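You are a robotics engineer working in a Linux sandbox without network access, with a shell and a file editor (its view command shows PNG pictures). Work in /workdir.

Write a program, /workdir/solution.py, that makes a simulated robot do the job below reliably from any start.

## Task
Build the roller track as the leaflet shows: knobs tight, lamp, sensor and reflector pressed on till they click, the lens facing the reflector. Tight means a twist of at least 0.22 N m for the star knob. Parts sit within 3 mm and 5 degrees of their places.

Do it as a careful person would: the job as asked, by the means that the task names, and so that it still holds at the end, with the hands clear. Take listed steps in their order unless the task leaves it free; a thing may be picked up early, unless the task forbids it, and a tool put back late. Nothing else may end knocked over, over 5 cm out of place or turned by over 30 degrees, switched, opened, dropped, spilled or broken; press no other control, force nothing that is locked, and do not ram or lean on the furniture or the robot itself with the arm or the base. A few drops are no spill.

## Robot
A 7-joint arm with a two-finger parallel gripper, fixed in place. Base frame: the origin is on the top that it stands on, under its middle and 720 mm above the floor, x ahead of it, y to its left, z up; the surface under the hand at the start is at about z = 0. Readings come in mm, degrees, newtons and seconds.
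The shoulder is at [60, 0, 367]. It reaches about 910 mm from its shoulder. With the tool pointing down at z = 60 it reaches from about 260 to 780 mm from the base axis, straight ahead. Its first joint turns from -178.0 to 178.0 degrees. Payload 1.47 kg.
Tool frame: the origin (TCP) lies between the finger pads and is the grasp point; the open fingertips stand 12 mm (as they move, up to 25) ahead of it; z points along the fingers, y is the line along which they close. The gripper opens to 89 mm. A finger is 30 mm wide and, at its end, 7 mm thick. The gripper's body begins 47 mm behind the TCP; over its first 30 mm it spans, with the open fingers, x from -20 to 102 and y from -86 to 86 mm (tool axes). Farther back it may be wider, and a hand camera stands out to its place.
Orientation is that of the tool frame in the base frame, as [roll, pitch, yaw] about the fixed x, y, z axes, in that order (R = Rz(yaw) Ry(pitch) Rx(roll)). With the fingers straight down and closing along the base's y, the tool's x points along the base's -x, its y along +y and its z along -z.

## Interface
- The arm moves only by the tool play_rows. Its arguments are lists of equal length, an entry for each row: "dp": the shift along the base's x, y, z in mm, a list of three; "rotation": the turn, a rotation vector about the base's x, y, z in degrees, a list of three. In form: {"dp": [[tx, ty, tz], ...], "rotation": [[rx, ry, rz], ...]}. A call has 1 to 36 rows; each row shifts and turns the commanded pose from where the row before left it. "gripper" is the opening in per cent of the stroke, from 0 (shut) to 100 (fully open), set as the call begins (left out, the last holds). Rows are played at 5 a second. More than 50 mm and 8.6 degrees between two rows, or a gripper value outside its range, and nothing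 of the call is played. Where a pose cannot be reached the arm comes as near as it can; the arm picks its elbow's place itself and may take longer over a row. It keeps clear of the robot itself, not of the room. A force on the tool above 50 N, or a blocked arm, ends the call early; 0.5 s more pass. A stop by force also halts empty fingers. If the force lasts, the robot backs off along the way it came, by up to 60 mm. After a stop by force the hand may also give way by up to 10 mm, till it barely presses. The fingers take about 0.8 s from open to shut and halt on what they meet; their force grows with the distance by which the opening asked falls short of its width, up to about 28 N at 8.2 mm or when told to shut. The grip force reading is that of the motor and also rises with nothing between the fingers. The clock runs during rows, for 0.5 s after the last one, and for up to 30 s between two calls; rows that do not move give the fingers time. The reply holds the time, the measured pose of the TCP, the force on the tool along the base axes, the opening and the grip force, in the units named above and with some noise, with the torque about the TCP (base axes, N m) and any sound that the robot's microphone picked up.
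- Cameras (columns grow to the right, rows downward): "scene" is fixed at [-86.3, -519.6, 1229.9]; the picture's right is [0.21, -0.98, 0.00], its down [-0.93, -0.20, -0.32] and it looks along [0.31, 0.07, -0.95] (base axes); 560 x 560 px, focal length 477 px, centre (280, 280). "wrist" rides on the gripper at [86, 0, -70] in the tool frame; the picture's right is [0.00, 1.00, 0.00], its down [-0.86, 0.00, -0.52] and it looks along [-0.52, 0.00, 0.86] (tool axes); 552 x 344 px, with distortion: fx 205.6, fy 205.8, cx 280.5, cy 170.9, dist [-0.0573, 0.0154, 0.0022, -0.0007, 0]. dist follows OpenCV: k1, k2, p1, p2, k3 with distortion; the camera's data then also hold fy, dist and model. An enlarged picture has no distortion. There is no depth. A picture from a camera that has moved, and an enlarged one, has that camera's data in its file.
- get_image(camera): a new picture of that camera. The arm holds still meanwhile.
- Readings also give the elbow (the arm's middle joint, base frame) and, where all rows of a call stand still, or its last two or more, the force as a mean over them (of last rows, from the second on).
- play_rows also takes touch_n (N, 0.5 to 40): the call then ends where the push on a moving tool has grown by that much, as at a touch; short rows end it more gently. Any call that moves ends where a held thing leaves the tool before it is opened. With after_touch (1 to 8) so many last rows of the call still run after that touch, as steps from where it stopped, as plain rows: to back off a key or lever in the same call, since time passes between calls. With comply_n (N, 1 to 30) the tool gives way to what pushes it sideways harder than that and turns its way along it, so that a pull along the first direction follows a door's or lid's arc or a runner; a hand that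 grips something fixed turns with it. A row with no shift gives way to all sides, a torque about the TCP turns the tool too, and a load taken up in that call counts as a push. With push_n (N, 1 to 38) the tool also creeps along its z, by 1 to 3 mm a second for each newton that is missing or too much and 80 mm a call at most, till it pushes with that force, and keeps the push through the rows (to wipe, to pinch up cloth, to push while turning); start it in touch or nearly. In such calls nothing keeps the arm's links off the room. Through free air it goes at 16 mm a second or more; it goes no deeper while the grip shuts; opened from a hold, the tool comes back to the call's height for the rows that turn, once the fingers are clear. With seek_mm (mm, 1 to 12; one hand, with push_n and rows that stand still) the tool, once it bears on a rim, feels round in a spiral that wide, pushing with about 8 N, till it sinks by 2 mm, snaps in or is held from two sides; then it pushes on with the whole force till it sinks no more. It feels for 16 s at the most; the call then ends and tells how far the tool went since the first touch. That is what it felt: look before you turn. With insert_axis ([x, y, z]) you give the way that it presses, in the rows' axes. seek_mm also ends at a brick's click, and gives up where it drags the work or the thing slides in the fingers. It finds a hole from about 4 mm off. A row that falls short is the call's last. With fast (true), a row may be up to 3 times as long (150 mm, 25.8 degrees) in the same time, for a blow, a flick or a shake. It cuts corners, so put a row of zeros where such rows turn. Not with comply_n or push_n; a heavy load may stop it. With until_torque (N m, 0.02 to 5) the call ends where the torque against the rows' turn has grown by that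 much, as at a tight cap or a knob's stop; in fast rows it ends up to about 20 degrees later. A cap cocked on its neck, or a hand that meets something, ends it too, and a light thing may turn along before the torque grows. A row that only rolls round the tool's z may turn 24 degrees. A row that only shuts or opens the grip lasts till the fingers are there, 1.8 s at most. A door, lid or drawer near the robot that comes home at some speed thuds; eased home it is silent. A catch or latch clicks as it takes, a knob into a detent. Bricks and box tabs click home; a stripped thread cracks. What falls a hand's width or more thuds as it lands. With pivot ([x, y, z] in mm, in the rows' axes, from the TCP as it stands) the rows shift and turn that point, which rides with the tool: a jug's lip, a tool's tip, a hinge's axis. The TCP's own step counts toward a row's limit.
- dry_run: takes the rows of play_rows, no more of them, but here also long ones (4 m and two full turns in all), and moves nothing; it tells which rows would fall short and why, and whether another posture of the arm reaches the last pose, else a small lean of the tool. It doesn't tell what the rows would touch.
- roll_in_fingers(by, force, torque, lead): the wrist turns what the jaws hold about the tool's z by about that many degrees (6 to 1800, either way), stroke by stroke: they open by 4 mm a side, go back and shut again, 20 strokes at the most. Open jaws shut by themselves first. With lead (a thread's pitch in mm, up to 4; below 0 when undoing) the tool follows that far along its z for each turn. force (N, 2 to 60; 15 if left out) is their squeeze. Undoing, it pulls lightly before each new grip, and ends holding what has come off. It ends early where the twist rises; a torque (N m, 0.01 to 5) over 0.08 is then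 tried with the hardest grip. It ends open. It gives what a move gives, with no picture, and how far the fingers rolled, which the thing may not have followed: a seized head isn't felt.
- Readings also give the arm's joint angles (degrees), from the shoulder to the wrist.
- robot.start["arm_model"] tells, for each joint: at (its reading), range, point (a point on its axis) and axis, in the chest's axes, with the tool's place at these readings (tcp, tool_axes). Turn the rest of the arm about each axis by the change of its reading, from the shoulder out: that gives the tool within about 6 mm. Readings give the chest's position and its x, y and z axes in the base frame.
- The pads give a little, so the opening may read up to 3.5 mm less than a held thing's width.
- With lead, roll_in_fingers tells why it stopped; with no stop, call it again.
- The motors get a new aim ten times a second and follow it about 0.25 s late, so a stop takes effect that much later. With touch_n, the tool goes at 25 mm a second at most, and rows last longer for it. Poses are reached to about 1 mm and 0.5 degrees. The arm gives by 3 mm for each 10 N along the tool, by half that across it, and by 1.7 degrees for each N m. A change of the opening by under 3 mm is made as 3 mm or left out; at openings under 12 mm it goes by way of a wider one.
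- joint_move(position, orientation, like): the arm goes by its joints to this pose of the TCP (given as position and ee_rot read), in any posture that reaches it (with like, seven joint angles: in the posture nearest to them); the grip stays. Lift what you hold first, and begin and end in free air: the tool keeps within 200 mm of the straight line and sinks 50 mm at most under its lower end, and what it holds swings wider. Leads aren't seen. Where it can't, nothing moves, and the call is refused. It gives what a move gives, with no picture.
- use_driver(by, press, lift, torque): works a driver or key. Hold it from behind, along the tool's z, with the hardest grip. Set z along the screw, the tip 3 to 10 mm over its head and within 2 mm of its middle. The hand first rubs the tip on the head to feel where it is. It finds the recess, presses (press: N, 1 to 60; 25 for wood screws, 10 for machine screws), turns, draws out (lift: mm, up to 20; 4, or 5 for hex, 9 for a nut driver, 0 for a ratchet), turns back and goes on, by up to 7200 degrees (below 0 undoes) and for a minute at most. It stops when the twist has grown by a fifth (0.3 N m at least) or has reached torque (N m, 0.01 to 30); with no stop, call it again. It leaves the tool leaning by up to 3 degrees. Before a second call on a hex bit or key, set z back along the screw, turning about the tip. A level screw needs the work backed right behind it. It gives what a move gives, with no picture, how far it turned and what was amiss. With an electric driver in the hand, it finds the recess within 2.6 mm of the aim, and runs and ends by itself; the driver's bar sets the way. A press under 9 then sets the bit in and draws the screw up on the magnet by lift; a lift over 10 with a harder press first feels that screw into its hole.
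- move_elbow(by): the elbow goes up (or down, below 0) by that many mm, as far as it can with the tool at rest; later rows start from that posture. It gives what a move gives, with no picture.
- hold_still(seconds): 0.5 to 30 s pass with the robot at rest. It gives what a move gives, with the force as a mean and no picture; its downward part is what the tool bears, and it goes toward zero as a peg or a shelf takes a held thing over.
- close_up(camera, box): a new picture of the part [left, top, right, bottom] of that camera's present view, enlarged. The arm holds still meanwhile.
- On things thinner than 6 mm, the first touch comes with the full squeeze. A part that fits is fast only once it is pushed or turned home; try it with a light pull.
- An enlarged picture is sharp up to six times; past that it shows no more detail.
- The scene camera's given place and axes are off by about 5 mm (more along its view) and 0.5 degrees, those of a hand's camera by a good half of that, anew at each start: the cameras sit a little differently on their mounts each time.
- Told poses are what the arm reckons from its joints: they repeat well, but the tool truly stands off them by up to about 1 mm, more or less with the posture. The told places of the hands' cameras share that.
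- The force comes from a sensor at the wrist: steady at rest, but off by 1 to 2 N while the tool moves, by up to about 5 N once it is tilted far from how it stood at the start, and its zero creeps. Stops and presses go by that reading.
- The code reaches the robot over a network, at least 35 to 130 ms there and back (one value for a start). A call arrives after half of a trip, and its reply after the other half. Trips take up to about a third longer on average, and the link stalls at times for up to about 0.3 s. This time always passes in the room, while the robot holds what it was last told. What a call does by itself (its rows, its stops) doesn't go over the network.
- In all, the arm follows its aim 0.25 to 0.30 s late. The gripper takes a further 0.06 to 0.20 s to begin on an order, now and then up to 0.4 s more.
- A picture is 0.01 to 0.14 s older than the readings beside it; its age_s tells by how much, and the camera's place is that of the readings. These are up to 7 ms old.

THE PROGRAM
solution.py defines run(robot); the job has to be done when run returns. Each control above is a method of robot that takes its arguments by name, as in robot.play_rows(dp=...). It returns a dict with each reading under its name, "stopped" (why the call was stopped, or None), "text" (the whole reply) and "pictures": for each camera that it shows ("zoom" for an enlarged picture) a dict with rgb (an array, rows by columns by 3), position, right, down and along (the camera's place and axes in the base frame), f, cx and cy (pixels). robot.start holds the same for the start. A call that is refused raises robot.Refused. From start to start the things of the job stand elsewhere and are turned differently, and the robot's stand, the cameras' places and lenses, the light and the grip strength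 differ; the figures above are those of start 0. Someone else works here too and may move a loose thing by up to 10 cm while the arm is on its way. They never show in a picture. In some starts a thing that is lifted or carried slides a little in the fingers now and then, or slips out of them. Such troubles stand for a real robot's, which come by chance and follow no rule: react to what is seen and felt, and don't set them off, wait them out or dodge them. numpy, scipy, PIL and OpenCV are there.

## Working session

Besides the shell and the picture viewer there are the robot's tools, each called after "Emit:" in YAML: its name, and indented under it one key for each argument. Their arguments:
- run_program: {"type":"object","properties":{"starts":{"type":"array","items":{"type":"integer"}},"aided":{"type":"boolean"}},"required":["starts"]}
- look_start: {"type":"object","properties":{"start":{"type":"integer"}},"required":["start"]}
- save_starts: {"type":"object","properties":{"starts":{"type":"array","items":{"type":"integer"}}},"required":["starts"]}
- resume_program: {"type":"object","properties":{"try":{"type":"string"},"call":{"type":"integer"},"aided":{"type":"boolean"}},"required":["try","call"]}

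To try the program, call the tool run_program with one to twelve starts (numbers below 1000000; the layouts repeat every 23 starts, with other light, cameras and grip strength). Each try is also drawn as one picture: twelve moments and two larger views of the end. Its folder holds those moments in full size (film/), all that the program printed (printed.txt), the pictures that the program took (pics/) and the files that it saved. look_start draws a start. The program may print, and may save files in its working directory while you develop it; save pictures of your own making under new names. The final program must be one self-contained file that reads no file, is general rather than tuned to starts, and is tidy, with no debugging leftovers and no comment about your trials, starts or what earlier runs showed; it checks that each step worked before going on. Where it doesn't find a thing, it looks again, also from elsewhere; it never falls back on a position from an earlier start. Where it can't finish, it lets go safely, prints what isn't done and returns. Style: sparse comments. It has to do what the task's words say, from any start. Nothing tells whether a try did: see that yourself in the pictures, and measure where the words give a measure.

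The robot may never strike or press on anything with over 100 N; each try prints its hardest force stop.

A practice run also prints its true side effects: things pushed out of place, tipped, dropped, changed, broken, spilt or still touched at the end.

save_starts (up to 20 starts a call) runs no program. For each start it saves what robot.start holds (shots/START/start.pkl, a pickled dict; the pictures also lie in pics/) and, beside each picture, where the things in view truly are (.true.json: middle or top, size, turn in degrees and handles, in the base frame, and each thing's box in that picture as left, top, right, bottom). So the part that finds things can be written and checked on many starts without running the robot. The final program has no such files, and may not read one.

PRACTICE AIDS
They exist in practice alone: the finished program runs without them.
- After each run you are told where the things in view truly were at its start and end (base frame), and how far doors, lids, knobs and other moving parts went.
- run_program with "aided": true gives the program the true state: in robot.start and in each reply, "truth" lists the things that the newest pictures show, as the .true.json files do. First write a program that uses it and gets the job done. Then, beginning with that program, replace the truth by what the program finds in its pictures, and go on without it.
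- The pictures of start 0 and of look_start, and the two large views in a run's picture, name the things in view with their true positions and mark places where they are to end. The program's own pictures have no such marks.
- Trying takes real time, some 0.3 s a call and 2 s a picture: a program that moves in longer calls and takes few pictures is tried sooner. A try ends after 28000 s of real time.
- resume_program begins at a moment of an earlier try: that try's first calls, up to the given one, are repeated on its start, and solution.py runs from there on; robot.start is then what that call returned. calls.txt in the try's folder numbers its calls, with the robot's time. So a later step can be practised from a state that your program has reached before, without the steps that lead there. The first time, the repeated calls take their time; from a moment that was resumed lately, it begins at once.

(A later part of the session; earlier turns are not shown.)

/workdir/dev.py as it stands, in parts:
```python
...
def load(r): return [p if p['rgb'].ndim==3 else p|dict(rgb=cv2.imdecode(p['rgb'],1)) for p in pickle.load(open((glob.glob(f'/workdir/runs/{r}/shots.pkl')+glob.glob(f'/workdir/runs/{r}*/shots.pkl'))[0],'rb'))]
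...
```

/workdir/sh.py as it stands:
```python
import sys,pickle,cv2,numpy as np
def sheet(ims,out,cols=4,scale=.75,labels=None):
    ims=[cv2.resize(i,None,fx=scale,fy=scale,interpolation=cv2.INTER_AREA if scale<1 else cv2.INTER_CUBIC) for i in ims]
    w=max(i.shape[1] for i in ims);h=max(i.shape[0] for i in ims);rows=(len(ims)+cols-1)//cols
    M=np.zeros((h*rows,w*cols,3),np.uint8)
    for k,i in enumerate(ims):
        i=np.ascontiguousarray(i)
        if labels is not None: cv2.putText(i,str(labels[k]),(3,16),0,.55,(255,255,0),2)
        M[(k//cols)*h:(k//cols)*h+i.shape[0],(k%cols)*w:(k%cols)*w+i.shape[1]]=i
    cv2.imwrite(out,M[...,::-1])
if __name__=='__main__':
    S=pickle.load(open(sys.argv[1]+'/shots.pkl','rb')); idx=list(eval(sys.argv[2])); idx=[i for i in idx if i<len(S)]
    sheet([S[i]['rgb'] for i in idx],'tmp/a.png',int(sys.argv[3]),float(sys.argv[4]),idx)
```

View /workdir/tmp/a.png

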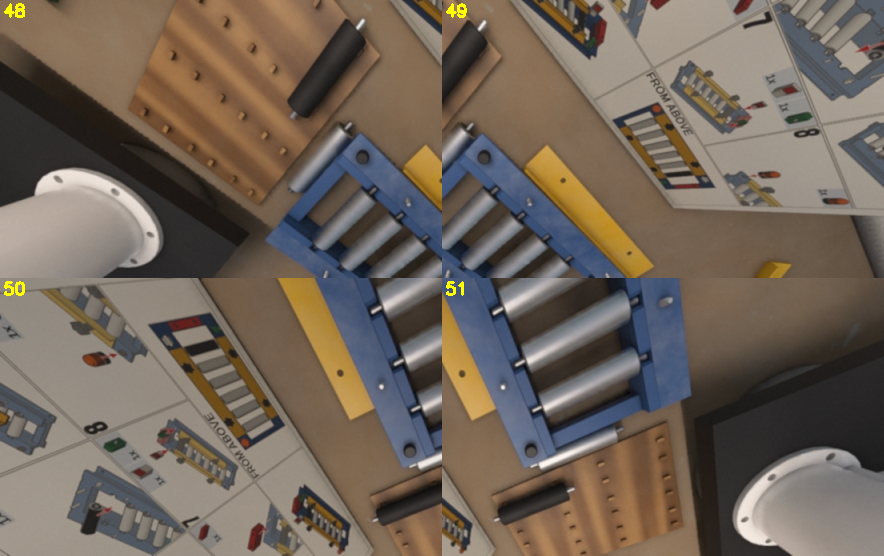

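```bash
cd /workdir && grep -B4 -A1 "passed its limit" runs/017_start0/log.txt | grep "^    \. " | cut -c1-175; sed -n '108,142p' runs/017_start6/log.txt | grep "^    \. " | cut -c1-200; python3 - <<'E'
from dev import *
P=load('017_start6')
for i in (26,27,28,29,30,31):
    print(i,P[i]['t'],[(t['centre'],t['yaw']) for t in P[i]['truth'] or [] if 'steel' in t['name'] and t['centre'][1]<50])
E
ls runs/017_start0/film
```

```text
    . 342.9 play_ [236.0 281.4 71.1] {'gripper': 100.0} p[563.3 54.4 375.4] r[179.9 -0.1 -83.2] F[-0.1 0.2 -0.4] T[-0.01 -0.01 -0.01] w89.0/0.0 q[-43 9 52 102 -7 73 95] stoppe
    . 345.8 play_ [-225.6 -250.8 -65.4] {'gripper': 100.0} p[337.6 -196.5 310.7] r[179.7 0.2 -115.2] F[-0.3 0.5 -0.6] T[-0.06 -0.03 -0.01] w89.0/0.0 q[-62 -26 24 143 12 62 70]
    . 497.6 play_ [235.9 282.1 70.4] {'gripper': 100.0} p[564.0 56.3 375.9] r[-179.8 0.0 -83.2] F[-1.8 -0.1 0.5] T[0.03 -0.21 -0.01] w89.0/0.1 q[-32 7 41 102 -5 72 93] stopped
    . 500.5 play_ [-226.3 -252.7 -65.9] {'gripper': 100.0} p[337.0 -196.2 309.4] r[179.8 0.0 -115.4] F[-0.5 0.4 -0.2] T[-0.05 -0.06 0.0] w89.0/0.1 q[-52 -25 16 143 7 62 74]  
    . 667.9 play_ [235.2 281.8 69.9] {'gripper': 100.0} p[567.1 69.5 379.8] r[-176.4 0.8 -84.0] F[-2.2 -1.0 0.4] T[0.12 -0.21 -0.05] w89.0/0.0 q[-27 4 36 105 -2 68 93] stopped
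    . 670.8 play_ [-229.4 -265.9 -69.8] {'gripper': 100.0} p[337.9 -199.4 308.2] r[178.1 -0.3 -115.0] F[0.0 -0.2 -0.7] T[0.05 0.01 -0.03] w89.0/0.0 q[-47 -23 11 142 4 62 76]  
    . 104.6 play_ [-0.4 0.1 -0.0] {} p[416.7 -395.2 104.7] r[179.7 0.1 -60.0] F[0.4 0.0 -0.5] T[0.0 0.06 0.0] w9.0/28.1 q[110 -34 -157 113 -22 37 27]  
    . 107.7 play_ [0.2 -0.6 -58.3] {'touch_n': 4} p[416.7 -396.1 54.1] r[-180.0 -0.2 -60.0] F[0.4 -0.4 -0.1] T[0.06 0.06 0.0] w9.0/28.2 q[110 -42 -158 112 -28 32 31] stopped in row 10: the force on th
    . 108.9 play_ [0.0 0.0 0.0] {'gripper': 32.6} p[416.7 -396.1 54.0] r[-180.0 -0.2 -60.1] F[0.22 -0.18 -0.39] T[0.03 0.03 0.0] w28.8/0.1 q[110 -42 -158 112 -28 32 31]  
    . 110.7 play_ [-0.1 0.2 60.0] {} p[416.9 -396.2 114.3] r[-179.8 -0.1 -60.1] F[0.6 0.6 0.4] T[-0.06 0.06 0.0] w28.8/0.1 q[105 -34 -152 113 -24 39 29]  
    . 116.4 play_ [-2.1 369.5 -10.8] {'gripper': 43.8} p[413.9 -26.9 103.2] r[-179.9 -0.6 -80.2] F[0.6 -0.4 -0.2] T[0.06 0.08 0.0] w38.7/0.0 q[135 -11 -143 152 -21 20 92]  
    . 117.3 move_  {'by': 200} p[413.7 -27.1 103.1] r[180.0 -0.6 -80.2] F[0.3 -0.2 -0.6] T[0.04 0.05 0.0] w38.7/0.0 q[135 -11 -143 152 -21 20 92]  {'out of reach approached as far as the arm can': 'ro
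    . 118.4 hold_  {'seconds': 0.5} p[413.7 -27.1 103.1] r[180.0 -0.6 -80.2] F[0.25 -0.37 -0.49] T[0.03 0.02 0.0] w38.7/0.1 q[135 -11 -143 152 -21 20 92]  
    . 120.5 play_ [1.6 0.5 0.9] {'gripper': 43.8} p[416.1 -27.0 104.6] r[179.8 -1.0 -80.7] F[0.2 -0.6 -0.3] T[0.1 0.04 0.0] w38.7/0.0 q[136 -11 -144 152 -22 21 93]  
    . 122.5 play_ [-0.7 -0.3 -30.6] {'touch_n': 6} p[415.2 -27.0 73.3] r[-179.9 -1.3 -80.3] F[0.2 -0.5 -0.6] T[0.08 0.03 -0.01] w38.7/0.0 q[142 -18 -153 150 -36 16 103]  
    . 124.3 play_ [0.3 -1.2 -44.3] {'touch_n': 6} p[415.5 -28.4 53.8] r[-179.8 -1.4 -80.3] F[0.1 -0.6 1.0] T[-0.07 0.01 -0.03] w38.7/0.1 q[142 -23 -154 148 -47 15 112] stopped in row 4: the force on t
    . 127.1 play_ [-0.4 1.2 50.0] {'touch_n': 12} p[414.8 -26.4 103.5] r[-179.9 -1.3 -80.3] F[0.0 -0.1 -0.4] T[0.01 0.01 0.0] w38.7/0.1 q[128 -12 -137 152 -28 21 97]  
    . 129.1 play_ [0.2 -1.5 206.5] {'gripper': 100.0} p[414.7 -27.8 309.5] r[-179.8 -0.1 -84.5] F[0.3 -0.5 -0.5] T[0.07 0.05 0.0] w89.0/0.1 q[129 29 -138 140 21 64 62]  
    . 130.5 move_  {'by': 200} p[414.7 -28.0 309.8] r[-179.9 -0.1 -84.5] F[0.4 -0.1 -0.7] T[0.02 0.06 0.01] w89.0/0.0 q[163 22 -168 141 5 60 76]  {'out of reach approached as far as the arm can': 'row
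    . 131.6 hold_  {'seconds': 0.5} p[414.8 -27.9 310.0] r[-179.9 -0.1 -84.5] F[0.23 -0.13 -0.79] T[0.01 0.04 0.0] w89.0/0.0 q[163 22 -168 141 5 60 76]  
    . 137.0 play_ [0.2 -0.0 0.0] {'gripper': 100.0} p[414.6 -28.2 309.8] r[179.8 -0.1 75.6] F[0.0 -0.3 -0.4] T[0.04 0.01 0.0] w89.0/0.1 q[140 25 -147 140 15 62 -93]  
    . 138.1 move_  {'by': 200} p[414.7 -27.9 309.5] r[179.8 0.0 75.5] F[0.0 -0.3 -0.5] T[0.04 0.01 0.01] w89.0/0.0 q[153 23 -159 141 9 61 -88]  {'out of reach approached as far as the arm can': 'row 1
    . 139.3 hold_  {'seconds': 0.5} p[414.8 -27.9 309.8] r[179.8 0.0 75.5] F[0.04 -0.31 -0.39] T[0.02 0.0 0.01] w89.0/0.1 q[153 23 -159 141 9 61 -88]  
    . 146.8 play_ [-198.3 157.9 -57.8] {'gripper': 100.0} p[241.9 124.7 258.1] r[-180.0 0.0 139.6] F[0.5 -0.1 -0.2] T[0.02 0.08 0.01] w89.0/0.1 q[130 110 -127 160 61 121 -170]  {'out of reach approach
26 103.6 [([414.0, -28.0, 15.0], 10.0)]
27 118.4 [([414.0, -28.0, 15.0], 10.0)]
28 131.6 [([442.0, -44.0, 15.0], 173.0)]
29 131.6 [([442.0, -44.0, 15.0], 173.0)]
30 139.3 [([442.0, -44.0, 15.0], 173.0)]
31 139.3 [([442.0, -44.0, 15.0], 173.0)]
00_0s.png
01_22s.png
02_68s.png
03_92s.png
04_119s.png
05_174s.png
06_216s.png
07_306s.png
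08_383s.png
09_485s.png
10_677s.png
11_746s.png
```

View /workdir/runs/017_start0/film.png

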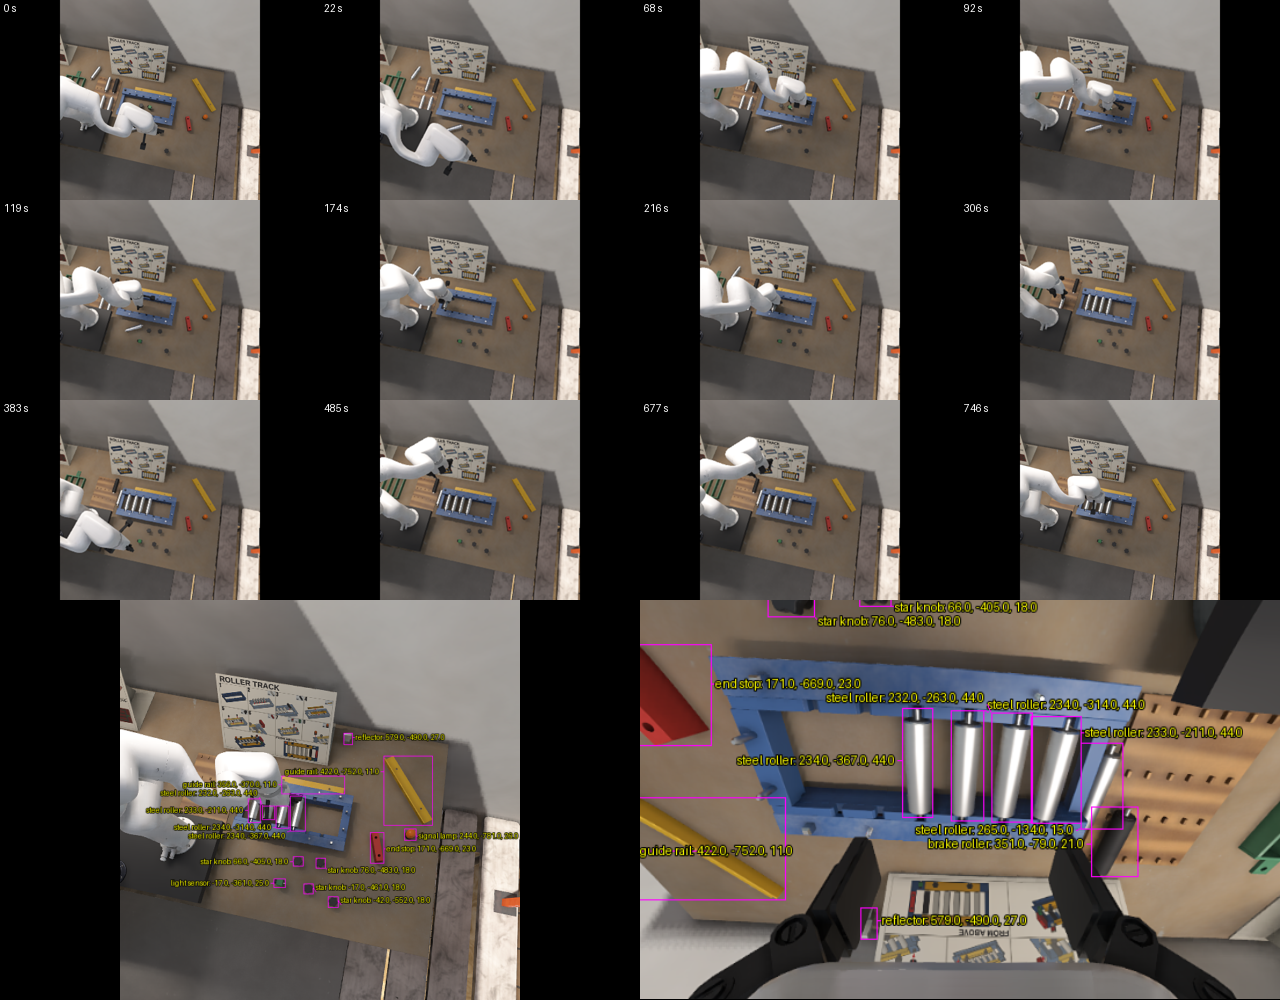

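```bash
cd /workdir && wc -l src/*.py && cat build.py && cat src/a_geo.py src/b_shapes.py
```

```text
   215 src/a_geo.py
   144 src/b_shapes.py
   249 src/c_view.py
   301 src/d_find.py
   181 src/e_arm.py
   341 src/f_plan.py
   568 src/g_job.py
    84 src/z_dbg.py
  2083 total
import sys,glob
files=[f for f in sorted(glob.glob('/workdir/src/*.py'))]+sys.argv[1:]
open('/workdir/solution.py','w').write('\n\n'.join(open(f).read() for f in files))
"""Builds the roller track: finds the parts with the hand camera and fits them in the leaflet's order."""
import collections
import functools
import itertools

import cv2
import numpy as np
from scipy import ndimage
from scipy.spatial import ConvexHull
from scipy.spatial.transform import Rotation

X, Y, Z = np.eye(3)


# ---------------------------------------------------------------- geometry (mm, degrees)

def turn(axis, degrees):
    x, y, z = axis
    c, s = np.cos(np.radians(degrees)), np.sin(np.radians(degrees))
    k = 1 - c
    return np.array([[c + x * x * k, x * y * k - z * s, x * z * k + y * s],
                     [y * x * k + z * s, c + y * y * k, y * z * k - x * s],
                     [z * x * k - y * s, z * y * k + x * s, c + z * z * k]])


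def pose(p=(0, 0, 0), R=None):
    T = np.eye(4)
    T[:3, 3] = p
    if R is not None:
        T[:3, :3] = R
    return T


def flat(x, y, z=0.0, yaw=0.0):
    return pose((x, y, z), turn(Z, yaw))


def twist(v):
    return pose(v[:3], Rotation.from_rotvec(v[3:], degrees=True).as_matrix())


def rotvec(R):
    return Rotation.from_matrix(R[:3, :3]).as_rotvec(degrees=True)


def untwist(T):
    return np.r_[T[:3, 3], rotvec(T)]


def inv(T):
    return pose(-T[:3, :3].T @ T[:3, 3], T[:3, :3].T)


def put(T, points):
    return np.asarray(points, float) @ T[:3, :3].T + T[:3, 3]


def shifted(T, by):
    return pose(T[:3, 3] + by, T[:3, :3])


def unrolled(T, up):
    """A pose rolled about its x axis till its z axis points up as far as it can."""
    x = T[:3, 0]
    y = unit(np.cross(up, x))
    return pose(T[:3, 3], np.c_[x, y, np.cross(x, y)])


def norm(v):
    return np.sqrt(np.einsum("...i,...i", v, v))


def unit(v):
    v = np.asarray(v, float)
    return v / (norm(v)[..., None] + 1e-12)


def wrap(degrees, period=360):
    return (degrees + period / 2) % period - period / 2


def heading(v):
    return np.degrees(np.arctan2(v[1], v[0]))


def angle(a, b):
    return np.degrees(np.arccos(np.clip(unit(a) @ unit(b), -1, 1)))


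def passes(body, eye, rays):
    """Which rays pass through the sphere round a body."""
    to_centre = body.centre - eye
    return (to_centre @ to_centre - body.radius ** 2) * np.einsum("ij,ij->i", rays, rays) < (rays @ to_centre) ** 2


class Solid:
    """A convex piece of a thing, with its colour's name."""

    def __init__(self, points, tone=None, creases=True):
        hull = ConvexHull(points)
        self.tone = tone
        self.vertices = hull.points[hull.vertices]
        self.planes, face = np.unique(np.round(hull.equations, 6), axis=0, return_inverse=True)
        self.centre = self.vertices.mean(0)
        self.radius = norm(self.vertices - self.centre).max()
        rows = [(*np.delete(hull.simplices[i], k), face[i], face[j])
                for i, near in enumerate(hull.neighbors) for k, j in enumerate(near)
                if j > i and face[i] != face[j]]
        a, b, left, right = np.array(rows).T
        self.ends = np.stack([hull.points[a], hull.points[b]], 1)
        self.sides = np.stack([self.planes[left], self.planes[right]], 1)
        self.sharp = (np.sum(self.sides[:, 0, :3] * self.sides[:, 1, :3], 1) < 0.85) & creases

    def entry(self, eye, rays):
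        """The multiple of each ray at which it enters the solid; infinite where it misses."""
        result = np.full(len(rays), np.inf)
        near = passes(self, eye, rays)
        if near.any():
            slope = rays[near] @ self.planes[:, :3].T
            t = -(self.planes[:, :3] @ eye + self.planes[:, 3]) / np.where(slope == 0, 1e-12, slope)
            first = np.where(slope < 0, t, -np.inf).max(1)
            last = np.where(slope >= 0, t, np.inf).min(1)
            result[near] = np.where((first < last) & (last > 0), first, np.inf)
        return result


def corners(x, y, z):
    return np.array(list(itertools.product(x, y, z)), float)


def box(x, y, z, tone=None, bevel=0.0):
    if not bevel:
        return Solid(corners(x, y, z), tone)
    full = np.array([x, y, z], float)
    inset = full + [bevel, -bevel]
    return Solid(np.vstack([corners(*np.where(np.arange(3)[:, None] == k, full, inset)) for k in range(3)]),
                 tone, creases=False)


def lathe(profile, tone=None, at=(0, 0, 0), axis=2, sides=24, creases=True):
    t = np.arange(sides) * 2 * np.pi / sides
    points = np.vstack([np.c_[r * np.cos(t), r * np.sin(t), np.full(sides, h)] for r, h in profile])
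    return Solid(np.roll(points, axis + 1, 1) + at, tone, creases)


class Shape:
    """Solids, and rims of holes as (centre, radius) in faces that look up."""

    def __init__(self, solids, holes=(), contour_only=False):
        self.solids, self.holes, self.contour_only = solids, holes, contour_only
        self.vertices = np.vstack([s.vertices for s in solids])
        self.boxes = np.array([[s.vertices.min(0) for s in solids], [s.vertices.max(0) for s in solids]])
        self.centre = (self.vertices.min(0) + self.vertices.max(0)) / 2
        self.radius = norm(self.vertices - self.centre).max()

    def entry(self, eye, rays):
        result = np.full(len(rays), np.inf)
        near = passes(self, eye, rays)
        if near.any():
            result[near] = np.min([s.entry(eye, rays[near]) for s in self.solids], 0)
        return result

    def gap(self, points, limit):
        """About how far each point is outside the shape, up to a limit."""
        result, columns = np.full(len(points), float(limit)), points.T.copy()
        low, high = self.boxes[0] - limit, self.boxes[1] + limit
        for k in np.flatnonzero(np.all((low < columns.max(1)) & (high > columns.min(1)), 1)):
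            near = np.all((columns > low[k, :, None]) & (columns < high[k, :, None]), 0)
            if near.any():
                planes = self.solids[k].planes
                result[near] = np.minimum(result[near], (planes[:, :3] @ columns[:, near] + planes[:, 3:]).max(0))
        return result

    def outline(self, eye, spacing):
        """Points on the edges seen from eye: place, direction, outward side, length, tone, and whether on the contour."""
        rows = []
        for s in self.solids:
            front = s.sides[..., :3] @ eye + s.sides[..., 3] > 0
            keep = (front[:, 0] != front[:, 1]) | (front.all(1) & s.sharp)
            rows.append((s.ends[keep], s.sides[keep, :, :3].sum(1), np.tile(s.centre, (keep.sum(), 1)), ~front[keep].all(1),
                         np.full(keep.sum(), s.tone, object)))
        for centre, radius in self.holes:
            t = np.arange(13) * np.pi / 6
            ring = centre + radius * 1.035 * np.c_[np.cos(t), np.sin(t), 0 * t]
            rows.append((np.stack([ring[:-1], ring[1:]], 1), np.tile(Z, (12, 1)), np.tile(centre, (12, 1)), np.zeros(12, bool),
                         np.full(12, None)))
        ends, out, inner, rim, tone = (np.concatenate(c) for c in zip(*rows))
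        span = ends[:, 1] - ends[:, 0]
        count = np.maximum(1, np.round(norm(span) / spacing)).astype(int)
        k = np.repeat(np.arange(len(ends)), count)
        share = (np.arange(len(k)) - np.repeat(np.cumsum(count) - count, count) + 0.5) / count[k]
        points = ends[k, 0] + span[k] * share[:, None]
        side = unit(np.cross(span[k], points - eye))
        side *= np.where(np.sum(side * (points - inner[k]), 1) < 0, -1, 1)[:, None]
        rays = points + 0.15 * np.where(rim[k, None], side, unit(out[k])) - eye
        hit = self.entry(eye, rays)
        seen = np.isinf(hit) if self.contour_only else hit > 1 - 0.6 / norm(rays)
        return tuple(a[seen] for a in (points, unit(span[k]), side, norm(span[k]) / count[k], tone[k], np.isinf(hit)))


def clearance(points, bodies, limit):
    """How far the points keep from the bodies, given as (shape, pose), up to a limit."""
    columns = points.T.copy()
    low, high = columns.min(1), columns.max(1)
    for bulk, T in bodies:
        centre = put(T, bulk.centre)
        if norm(np.maximum(np.maximum(low - centre, centre - high), 0)) < bulk.radius + limit:
            limit = min(limit, bulk.gap((T[:3, :3].T @ (columns - T[:3, 3:])).T, limit).min())
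            if limit < -3:
                break
    return limit


def swept(points, direction, distances):
    return (points + np.multiply.outer(distances, direction)[:, None]).reshape(-1, 3)
# ---------------------------------------------------------------- the things and the hand

TOP = 52.0
SLOTS = 52.0 * (np.arange(6) - 2.5)
STUDS = [(u, v) for v in (86, -86) for u in (-90, 90)]
PEG_U, PIN_U, SOCKET_U, SIDE_V = 168.0, 200.0, -170.0, 86.0


def post(radius, low, high, at=(0, 0, 0), axis=2):
    return lathe([(radius * 1.03, low), (radius * 1.03, high)], at=at, axis=axis, sides=12)


def frame_shapes():
    """The frame as seen and as bumped into: x runs toward the end stop, y toward the lamp's side."""
    seen = [box((186, 214), (-58, 58), (22, TOP), "blue"), box((-188, -168), (-58, 58), (12, 32), "blue")]
    bulk = list(seen)
    for s in (1, -1):
        wall, flange = sorted((s * 58, s * 70.3)), sorted((s * 70.3, s * 104))
        seen += [box((-190, 214), flange, (TOP - 4, TOP), "blue"), box((-190, 214), wall, (0, TOP - 12), "blue")]
        for a, b in zip([-190, *(SLOTS + 4.7)], [*(SLOTS - 4.7), 214]):
            ridge = (a + 3 * (a > -190), b - 3 * (b < 214))
            seen.append(Solid(np.vstack([corners((a, b), wall, (TOP - 12, TOP - 3)), corners(ridge, wall, [TOP])]), "blue"))
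        peg = np.vstack([corners((-5, 5), (-5, 5), (0, 12)), corners((-3.3, 3.3), (-3.3, 3.3), [15])])
        seen += [Solid(peg + [PEG_U, s * SIDE_V, TOP]),
                 lathe([(4, 0), (4, 22), (2.2, 26)], at=(PIN_U, s * 32, TOP), sides=16)]
        bulk += [box((-190, 214), wall, (0, TOP)), box((-190, 214), flange, (TOP - 4, TOP)),
                 box((-190, 214), sorted((s * 70, s * 97)), (0, 4)),
                 post(7, 0, 15, (PEG_U, s * SIDE_V, TOP)), post(4, 0, 26, (PIN_U, s * 32, TOP))]
    seen += [lathe([(3, 0), (3, 14.5), (2, 16)], at=(u, v, TOP), sides=16) for u, v in STUDS]
    seen.append(lathe([(8, 0), (8, 9), (6, 12)], at=(SOCKET_U, SIDE_V, TOP), creases=False))
    bulk += [post(3, 0, 16, (u, v, TOP)) for u, v in STUDS] + [post(8, 0, 12, (SOCKET_U, SIDE_V, TOP))]
    return Shape(seen), Shape(bulk)


def roller_shape(tone):
    caps = [lathe([(12, end * 54.9), (12, end * 55.6)], "cap", axis=0) for end in (1, -1) if tone == "steel"]
    return Shape([lathe([(13.3, -54.9), (15, -53.3), (15, 53.3), (13.3, 54.9)], tone, axis=0, sides=32, creases=False),
                  lathe([(3.2, -67), (4, -66.2), (4, 66.2), (3.2, 67)], "steel", axis=0, sides=16, creases=False), *caps])


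def knob_shape():
    solids = [lathe([(8, 0), (8, 22)], "black", creases=False)]
    for lobe in range(6):
        t = np.radians(np.linspace(-30, 30, 7) + 60 * lobe)
        r = 14.8 + 1.95 * np.cos(6 * t)
        rings = [np.c_[np.r_[0, (r - b) * np.cos(t)], np.r_[0, (r - b) * np.sin(t)], np.full(8, h)]
                 for b, h in ((0.7, 22), (0, 23), (0, 33.5), (1.1, 35))]
        solids.append(Solid(np.vstack(rings), "black", creases=False))
    return Shape(solids, contour_only=True)


def lamp_shape():
    t = np.radians(np.linspace(0, 84, 7))
    dome = [(15.6, 16.4), *zip(15.6 * np.cos(t), 37 + 15.7 * np.sin(t))]
    return Shape([lathe([(16.2, 0), (16.2, 16.4)], "black", creases=False), lathe(dome, "orange", creases=False)])


FRAME, FRAME_BULK = frame_shapes()
FRAME_SPACE = Shape([box((-165, 183), (-55, 55), (0, TOP)), box((-190, 214), (-104, 104), (TOP, 200))])
ROLLER_BULK = Shape([post(15, -55, 55, axis=0), post(4, -67, 67, axis=0)])
SHAPES = {
    "steel roller": roller_shape("steel"),
    "brake roller": roller_shape("black"),
    "guide rail": Shape([box((-145, 145), (-18, 22), (0, 3), "yellow"), box((-145, 145), (-22, -18), (0, 22), "yellow")],
                        [(np.array([u, 6, 3]), 4) for u in (-90, 90)]),
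    "star knob": knob_shape(),
    "end stop": Shape([box((-49.9, 49.9), (-11.9, 11.9), (0, 45), "red")], [(np.array([u, 0, 45]), 4.85) for u in (-32, 32)]),
    "reflector": Shape([box((-11, 11), (-12.5, 12.5), (0, 17), "white"), box((-11, 11), (-12.5, 12.5), (17, 21.5), "white", 1),
                        box((-15, 15), (-4.5, 4.5), (21.5, 54), "white", 1), box((-12, 12), (3, 5.3), (26, 51), "red")]),
    "light sensor": Shape([box((-11, 11), (-11, 11), (0, 17), "green"), box((-11, 11), (-11, 11), (17, 50), "green", 1.4),
                           lathe([(7.5, 11), (7.5, 18.6), (6.5, 19.6)], "black", (0, 0, 38), 1, creases=False),
                           lathe([(4, -11), (4, -16)], "steel", (0, 0, 29), 1, 16, creases=False)]),
    "signal lamp": lamp_shape(),
}
BULKS = {
    "steel roller": ROLLER_BULK,
    "brake roller": ROLLER_BULK,
    "guide rail": SHAPES["guide rail"],
    "star knob": Shape([post(8, 0, 22), post(16.5, 22, 35)]),
    "end stop": SHAPES["end stop"],
    "reflector": Shape([box((-11, 11), (-12.5, 12.5), (0, 21.5)), box((-15, 15), (-4.5, 5.3), (21.5, 54))]),
    "light sensor": Shape([box((-11, 11), (-11, 11), (0, 50)), box((-8, 8), (-16, 21), (25, 46))]),
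    "signal lamp": Shape([post(16, 0, 16), post(15.5, 16, 52)]),
}

LEAFLET = Shape([Solid([(x, y, z) for x in (-210, 210) for y, z in ((0, 0), (135, 265), (138, 264), (4, 0))], "white")])
LEAFLET_BULK = Shape([Solid([(x, y, z) for x in (-215, 215) for y, z in ((-4, 0), (131, 268), (140, 268), (197, 0))])])
TRAY = Shape([box((-134, 134), (-95, 95), (0, 6), "wood")])
TRAY_BULK = Shape(TRAY.solids + [box((x - 5, x + 5), (y - 19, y + 19), (6, 13))
                                 for x in (-120, -36, 36, 120) for y in (-62, 0, 62)])
STAND = Shape([box((-140, 140), (-128, 224), (68, 100)), post(118, 0, 68, (0, 40, 0)), post(62, 100, 440, (60, 0, 0)),
               post(40, 100, 1200, (-105, 165, 0))])
STROKE = 89.0


def tip_depth(width):
    """How far the fingertips stand ahead of the TCP at an opening."""
    return np.sqrt(55 ** 2 - (width / 2 - 9) ** 2) - 30


def finger_solids(width, grow=0.0):
    h, tip, solids = width / 2, tip_depth(width), []
    for s in (1, -1):
        for half, outline in ((15, [(0, 0), (7, 0), (7, -17), (0, -17)]),
                              (15, [(0, -17), (11, -17), (11, -39), (0, -39)]),
                              (17, [(0, -39), (15, -39), (29, -57), (32, -70), (0, -70)]),
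                              (8, [(20, -57), (30, -57), (42, -74), (42, -88), (20, -100)])):
            solids.append(Solid([(x, s * (h + y + (grow if y else -grow)), tip + z + grow * (z > -50))
                                 for x in (-half - grow, half + grow) for y, z in outline]))
    return solids


PALM = Solid(np.vstack([corners((-23, 23), (-51, 51), [-47]), corners((-37, 37), (-50, 50), (-110, -150))]))
HAND_SOLIDS = [PALM, box((-58, -30), (-19, 19), (-122, -68)), box((70, 108), (-18, 18), (-100, -57)),
               Solid(np.vstack([corners([30], (-8, 8), (-122, -102)), corners([80], (-8, 8), (-98, -78))])),
               post(45, -250, -150)]


@functools.lru_cache(maxsize=None)
def finger_shape(width):
    return Shape(finger_solids(width, 1.2) + [PALM])


def skin(solids, spacing):
    """Points on the solids' corners and edges, and across their larger faces."""
    points = []
    for s in solids:
        pairs = [(a, b) for a, b in itertools.combinations(s.vertices, 2)
                 if np.abs(s.planes[:, :3] @ (a + b) / 2 + s.planes[:, 3]).min() < 1e-3]
        points += [np.linspace(a, b, int(norm(b - a) / spacing) + 2) for a, b in pairs]
    points = np.vstack(points)
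    return points[np.unique(np.round(points / (0.6 * spacing)), axis=0, return_index=True)[1]]


@functools.lru_cache(maxsize=None)
def hand_points(width, fine=True):
    solids = finger_solids(width)
    tips, rest = solids[0::4] + solids[1::4], solids[2::4] + solids[3::4] + HAND_SOLIDS
    return np.vstack([skin(tips, 5 if fine else 14), skin(rest, 14 if fine else 28)])


@functools.lru_cache(maxsize=None)
def part_points(kind):
    return skin(BULKS[kind].solids, 10)
```

```bash
cd /workdir && cat src/e_arm.py src/z_dbg.py
```

```text
# ---------------------------------------------------------------- the arm

DOWN = np.diag([1.0, -1.0, -1.0])
STILL = [0.0, 0.0, 0.0]


class Kinematics:
    """The arm's joints, with the elbow kept upright."""

    def __init__(self, start):
        model = start["arm_model"]
        chest = pose(start["chest position"], np.array(start["chest axes"]).T)
        self.at = np.array(model["at"])
        self.points = put(chest, model["point"])
        self.axes = unit(np.array(model["axis"]) @ chest[:3, :3].T)
        self.tool = chest @ pose(model["tcp"], np.array(model["tool_axes"]).T)
        self.limits = np.array(model["range"]) + np.outer([5, 5, 5, 4, 20, 5, 12], [1, -1])
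        self.limits[3, 0] = 24
        self.shoulder = self.points[1]

    def forward(self, q):
        R, t, points, axes = np.eye(3), np.zeros(3), np.empty((7, 3)), np.empty((7, 3))
        for k in range(7):
            points[k], axes[k] = R @ self.points[k] + t, R @ self.axes[k]
            R = R @ turn(self.axes[k], q[k] - self.at[k])
            t = points[k] - R @ self.points[k]
        return pose(t, R) @ self.tool, points, axes

    def may_reach(self, T):
        wrist = T[:3, 3] - 247 * T[:3, 2] - self.shoulder
        return norm(wrist - 76 * unit(wrist - (wrist @ T[:3, 2]) * T[:3, 2])) < 655

    def solve(self, T, seed=None):
        """The joint angles for a pose, or None."""
        if seed is None:
            wrist = T[:3, 3] - 247 * T[:3, 2] - self.shoulder
            bend = np.degrees(np.arccos(np.clip((norm(wrist) - 76) / 660, 0.2, 0.97)))
            lift = 85 - bend - np.degrees(np.arcsin(unit(wrist)[2]))
            spin = wrap(heading(wrist) - heading(T[:3, 0]))
            q = np.array([heading(wrist), lift, 0, 2 * bend + 10, 0, max(170 - lift - 2 * bend, 25), spin])
        else:
            q = np.array(seed, float)
        for _ in range(25):
            now, points, axes = self.forward(q)
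            R = T[:3, :3] @ now[:3, :3].T
            error = np.r_[(T[:3, 3] - now[:3, 3]) / 300, (R - R.T)[[2, 0, 1], [1, 2, 0]] / 2]
            if np.abs(error).max() < 1e-3:
                if seed is None:
                    q[6] = wrap(q[6])
                return q if np.all((q > self.limits[:, 0]) & (q < self.limits[:, 1])) and np.trace(R) > 2 else None
            J = np.r_[np.cross(axes, now[:3, 3] - points).T / 300, axes.T]
            J[:, 2] *= 0.15
            step = J.T @ np.linalg.solve(J @ J.T + 1e-4 * np.eye(6), error)
            step[2] *= 0.15
            q += np.degrees(step) * min(1, 0.4 / np.abs(step).max())
        return None

    def polar(self, T, roll):
        """Bearing, radius, height, lean (two angles) and the spin nearest to the last joint's angle."""
        p = T[:3, 3] - self.shoulder * [1, 1, 0]
        R = turn(Z, -heading(p)) @ T[:3, :3]
        lean = unit(np.cross(-Z, R[:, 2])) * angle(-Z, R[:, 2])
        spin = -heading(Rotation.from_rotvec(-lean, degrees=True).apply(R[:, 0]))
        return np.array([heading(p), norm(p[:2]), p[2], lean[0], lean[1], roll + wrap(spin - roll)])

    def from_polar(self, bearing, radius, height, lean_x, lean_y, spin):
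        lean = Rotation.from_rotvec([lean_x, lean_y, 0], degrees=True).as_matrix()
        return flat(*self.shoulder[:2], 0, bearing) @ pose((radius, 0, height), lean @ turn(Z, -spin) @ DOWN)


def between(A, B, share):
    R = Rotation.from_rotvec(rotvec(B @ inv(A)) * share, degrees=True).as_matrix()
    return pose(A[:3, 3] + share * (B[:3, 3] - A[:3, 3]), R @ A[:3, :3])


def row_count(A, B, step):
    return max(norm(B[:3, 3] - A[:3, 3]) / step, norm(rotvec(B @ inv(A))) / 8.0)


class Arm:
    def __init__(self, robot):
        self.robot = robot
        self.state = robot.start
        self.kin = Kinematics(robot.start)
        self.mount = np.eye(4)
        self.table = np.zeros(3)
        self.camera = View(robot.start["pictures"]["wrist"])
        self.camera_place = inv(self.T) @ self.camera.told
        self.sounds = []

    @property
    def T(self):
        return pose(self.state["position"], Rotation.from_euler("xyz", self.state["ee_rot"], degrees=True).as_matrix())

    @property
    def joints(self):
        return np.array(self.state["joint angles"])

    @property
    def width(self):
        return self.state["grip_width"]

    @property
    def twist(self):
        """The clockwise twist that the hand gives."""
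        return -self.state["torque"][2]

    @property
    def force(self):
        return np.array(self.state.get("mean force", self.state["contact_force"]), float)

    def call(self, name, **arguments):
        self.state = getattr(self.robot, name)(**arguments)
        self.sounds += [str(self.state["heard"])] if "heard" in self.state else []
        trace(self, name, arguments)
        return self.state["stopped"]

    def rows(self, shifts, turns=None, opening=None, **options):
        """Plays rows, in as many calls as they need; gives the reason of a stop."""
        shifts = np.array(shifts, float).reshape(-1, 3)
        turns = np.zeros_like(shifts) if turns is None else np.array(turns, float)
        if opening is not None:
            options["gripper"] = float(np.clip(100 * opening / STROKE, 0, 100))
        for k in np.array_split(np.arange(len(shifts)), (len(shifts) + 35) // 36):
            if self.call("play_rows", dp=shifts[k].tolist(), rotation=turns[k].tolist(), **options):
                break
        return self.state["stopped"]

    def steps(self, path, step, start=None):
        """Rows along the poses, starting and ending gently."""
        path = [self.T if start is None else start, *path]
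        marks = np.cumsum([0] + [row_count(a, b, step) + 1e-6 for a, b in zip(path, path[1:])])
        count = int(np.ceil(marks[-1]))
        pace = np.ones(count) if count < 3 else np.r_[0.4, np.ones(count), 0.4]
        poses = [path[0]]
        for mark in np.cumsum(pace) / pace.sum() * marks[-1]:
            k = min(np.searchsorted(marks, mark), len(path) - 1)
            poses.append(between(path[k - 1], path[k], (mark - marks[k - 1]) / (marks[k] - marks[k - 1])))
        return ([b[:3, 3] - a[:3, 3] for a, b in zip(poses, poses[1:])],
                [rotvec(b @ inv(a)) for a, b in zip(poses, poses[1:])])

    def follow(self, path, step=40, **options):
        return self.rows(*self.steps(path, step), **options)

    def push(self, force, rows=6, **options):
        return self.rows([STILL] * rows, push_n=force, insert_axis=[0, 0, -1], **options)

    def swivel(self, point, degrees, step, sink=0.0, **options):
        """Turns the tool clockwise about the vertical through a point."""
        count = int(abs(degrees) / step - 0.01) + 1
        poses = [flat(*point[:2], -sink * k, -degrees * k) @ flat(*-point[:2]) @ self.T for k in np.linspace(0, 1, count + 1)]
        return self.rows(np.diff([T[:3, 3] for T in poses], axis=0), [-Z * degrees / count] * count, **options)

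    def grip(self, opening):
        self.rows([STILL], opening=opening)

    def wait(self, seconds=0.5):
        self.call("hold_still", seconds=seconds)

    def reposture(self, T):
        q = self.kin.solve(T)
        self.call("joint_move", position=T[:3, 3].tolist(), like=q.tolist(),
                  orientation=Rotation.from_matrix(T[:3, :3]).as_euler("xyz", degrees=True).tolist())

    def picture(self, box):
        picture = self.robot.close_up(camera="wrist", box=[int(b) for b in box])["pictures"]["zoom"]
        view = View(picture, self.mount, self.T, round(self.width))
        view.table = self.table
        record(picture, self)
        return view

    def look(self, points):
        """An enlarged picture that takes in the points, as far as the camera sees them."""
        self.camera.told = self.T @ self.camera_place
        size = self.camera.size
        pixels = np.clip(self.camera.project(points), 0, size)
        low, high = pixels.min(0), pixels.max(0)
        half = np.minimum(np.maximum((high - low) / 2 + 8, 30), (170, 130))
        half = np.minimum(np.maximum(half, half[::-1] * 0.7), size / 2)
        middle = np.clip((low + high) / 2, half, size - half)
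        return self.picture([*(middle - half), *(middle + half)])
import pickle, time
SHOTS = []
JOB = []
SHORT = False
LOG = None
def log(*a):
    global LOG
    if LOG is None: LOG = open('log.txt', 'w')
    print(*a, file=LOG, flush=True)
def record(picture, arm):
    p = dict(picture); p['tool'] = arm.T; p['width'] = round(arm.width); p['mount'] = arm.mount.copy(); p['table'] = arm.table.copy(); p['t'] = arm.state['t']; p['truth'] = getattr(arm.robot, 'truth', None); p['held'] = JOB and JOB[0].held and (JOB[0].held.kind, JOB[0].in_hand)
    log(f'    # picture {len(SHOTS)}')
    SHOTS.append(p)
def trace(arm, name, a):
    r = arm.state
    o = {k: (round(v, 1) if isinstance(v, float) else v) for k, v in a.items() if k not in ('dp', 'rotation', 'like', 'position', 'orientation')}
    d = np.round(np.sum(a['dp'], 0), 1).tolist() if 'dp' in a else ''
    extra = {k: v for k, v in r.items() if k not in ('stopped', 'text', 't', 'position', 'ee_rot', 'contact_force', 'torque', 'grip_width', 'gripper_force', 'joint angles', 'elbow', "joints allow a turn about the tool's z of", 'chest position', 'chest axes', 'truth', 'pictures', 'mean force', 'stops so far')}
    log(f"    . {r['t']} {name[:5]} {d} {o} p{r['position']} r{r['ee_rot']} F{r.get('mean force', r['contact_force'])} T{r['torque']} w{r['grip_width']}/{r['gripper_force']} q{np.round(r['joint angles']).astype(int).tolist()} {r['stopped'] or ''} {extra or ''}".replace(', ', ' '))
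def dump():
    pickle.dump([p | dict(rgb=cv2.imencode('.webp', p['rgb'], [cv2.IMWRITE_WEBP_QUALITY, 101])[1]) for p in SHOTS], open('shots.pkl', 'wb'))
SHOWN = []
def show(v, items, blockers=()):
    im = v.rgb.copy()
    for shape, T in items:
        eye = put(inv(T), v.eye); P, _, _, _, _, con = shape.outline(eye, 6 * norm(eye - shape.centre) / v.f); P = put(T, P)
        ok = ~v.hidden(P, blockers) & v.shows(P)
        for (a, b), c in zip(v.project(P[ok]), con[ok]):
            cv2.circle(im, (int(a * 16), int(b * 16)), 14, (0, 255, 0) if c else (255, 0, 255), -1, cv2.LINE_AA, 4)
    cv2.imwrite(f'fit{len(SHOTS) - 1:03d}.jpg', im[..., ::-1])
class Counted:
    truth = None
    def __init__(self, robot, n=0): self.r, self.n, self.start, self.Refused = robot, n, robot.start, robot.Refused
    def __getattr__(self, name):
        def f(**a):
            self.n += 1
            if self.n > 2200: raise RuntimeError('too many calls')
            r = getattr(self.r, name)(**a); self.truth = r.get('truth')
            return r
        return f
def checkpoint(job, k):
    w = job.world; views, clear = w.ground.chart.views, w.ground.chart.clear; w.ground.chart.views = w.ground.chart.clear = []
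    d = dict(k=k, calls=job.arm.robot.n, frame=w.frame, ground=w.ground.__dict__ | dict(chart=w.ground.chart.__dict__), fixtures=[(b is LEAFLET_BULK, T) for b, T in w.fixtures[1:]],
             things=[(t.kind, t.T, t.fitted) for t in w.things], mount=job.arm.mount, table=job.arm.table, start=job.arm.robot.start,
             steps=[w.things.index(s.thing) if s.thing else None for s in job.steps])
    pickle.dump(d, open(f'state{k:02d}.pkl', 'wb')); log(f'STEP {k} {job.steps[k].kind if k < 16 else "end"} calls {job.arm.robot.n} t {job.arm.state["t"]}')
    w.ground.chart.views, w.ground.chart.clear = views, clear
def restore(robot, path):
    d = pickle.load(open(path, 'rb')); r = Counted(robot, d['calls']); r.start = d['start']; job = Job(r)
    job.arm.mount[:] = d['mount']; job.arm.table[:] = d['table']; job.arm.wait()
    job.world = world_from(d, job.kin)
    for s, k in zip(job.steps, d['steps']): s.thing = None if k is None else job.world.things[k]
    return job
def world_from(d, kin=None):
    g = Ground.__new__(Ground); g.__dict__ = dict(d['ground']); g.chart = Chart.__new__(Chart); g.chart.__dict__ = d['ground']['chart']
    w = World(kin or Kinematics(d['start']), d['frame'], g, [(LEAFLET_BULK if l else TRAY_BULK, T) for l, T in d['fixtures']])
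    for kind, T, fitted in d['things']:
        w.things.append(Thing(kind, T)); w.things[-1].fitted = fitted
    return w
RESUME = None
INJECT = {}
_move = Job.move
_rng = np.random.default_rng()
def _inject(self, path, step, **o):
    if self.held and step == 32 and len(path) > 2 and INJECT.get(self.held.kind, 0) > 0 and _rng.random() < INJECT[self.held.kind]:
        INJECT[self.held.kind] -= 1 if INJECT[self.held.kind] >= 1 else 0.2
        k = _rng.integers(1, len(path)); log('INJECT', self.held.kind, k, len(path))
        _move(self, path[:k], step)
        self.arm.follow(path[k:k + 4], step, opening=self.arm.width + 14)
        self.arm.grip(0)
        self.check_grip()
    _move(self, path, step, **o)
Job.move = _inject
def run(robot):
    import traceback
    job = restore(robot, RESUME) if RESUME else Job(Counted(robot))
    JOB.append(job)
    try:
        job.build()
    except Exception as e:
        log(traceback.format_exc()); print('FAILED', repr(e)[:200], sum(bool(s.thing) for s in job.steps))
    try: job.finish()
    except Exception: log(traceback.format_exc())
    dump()
```

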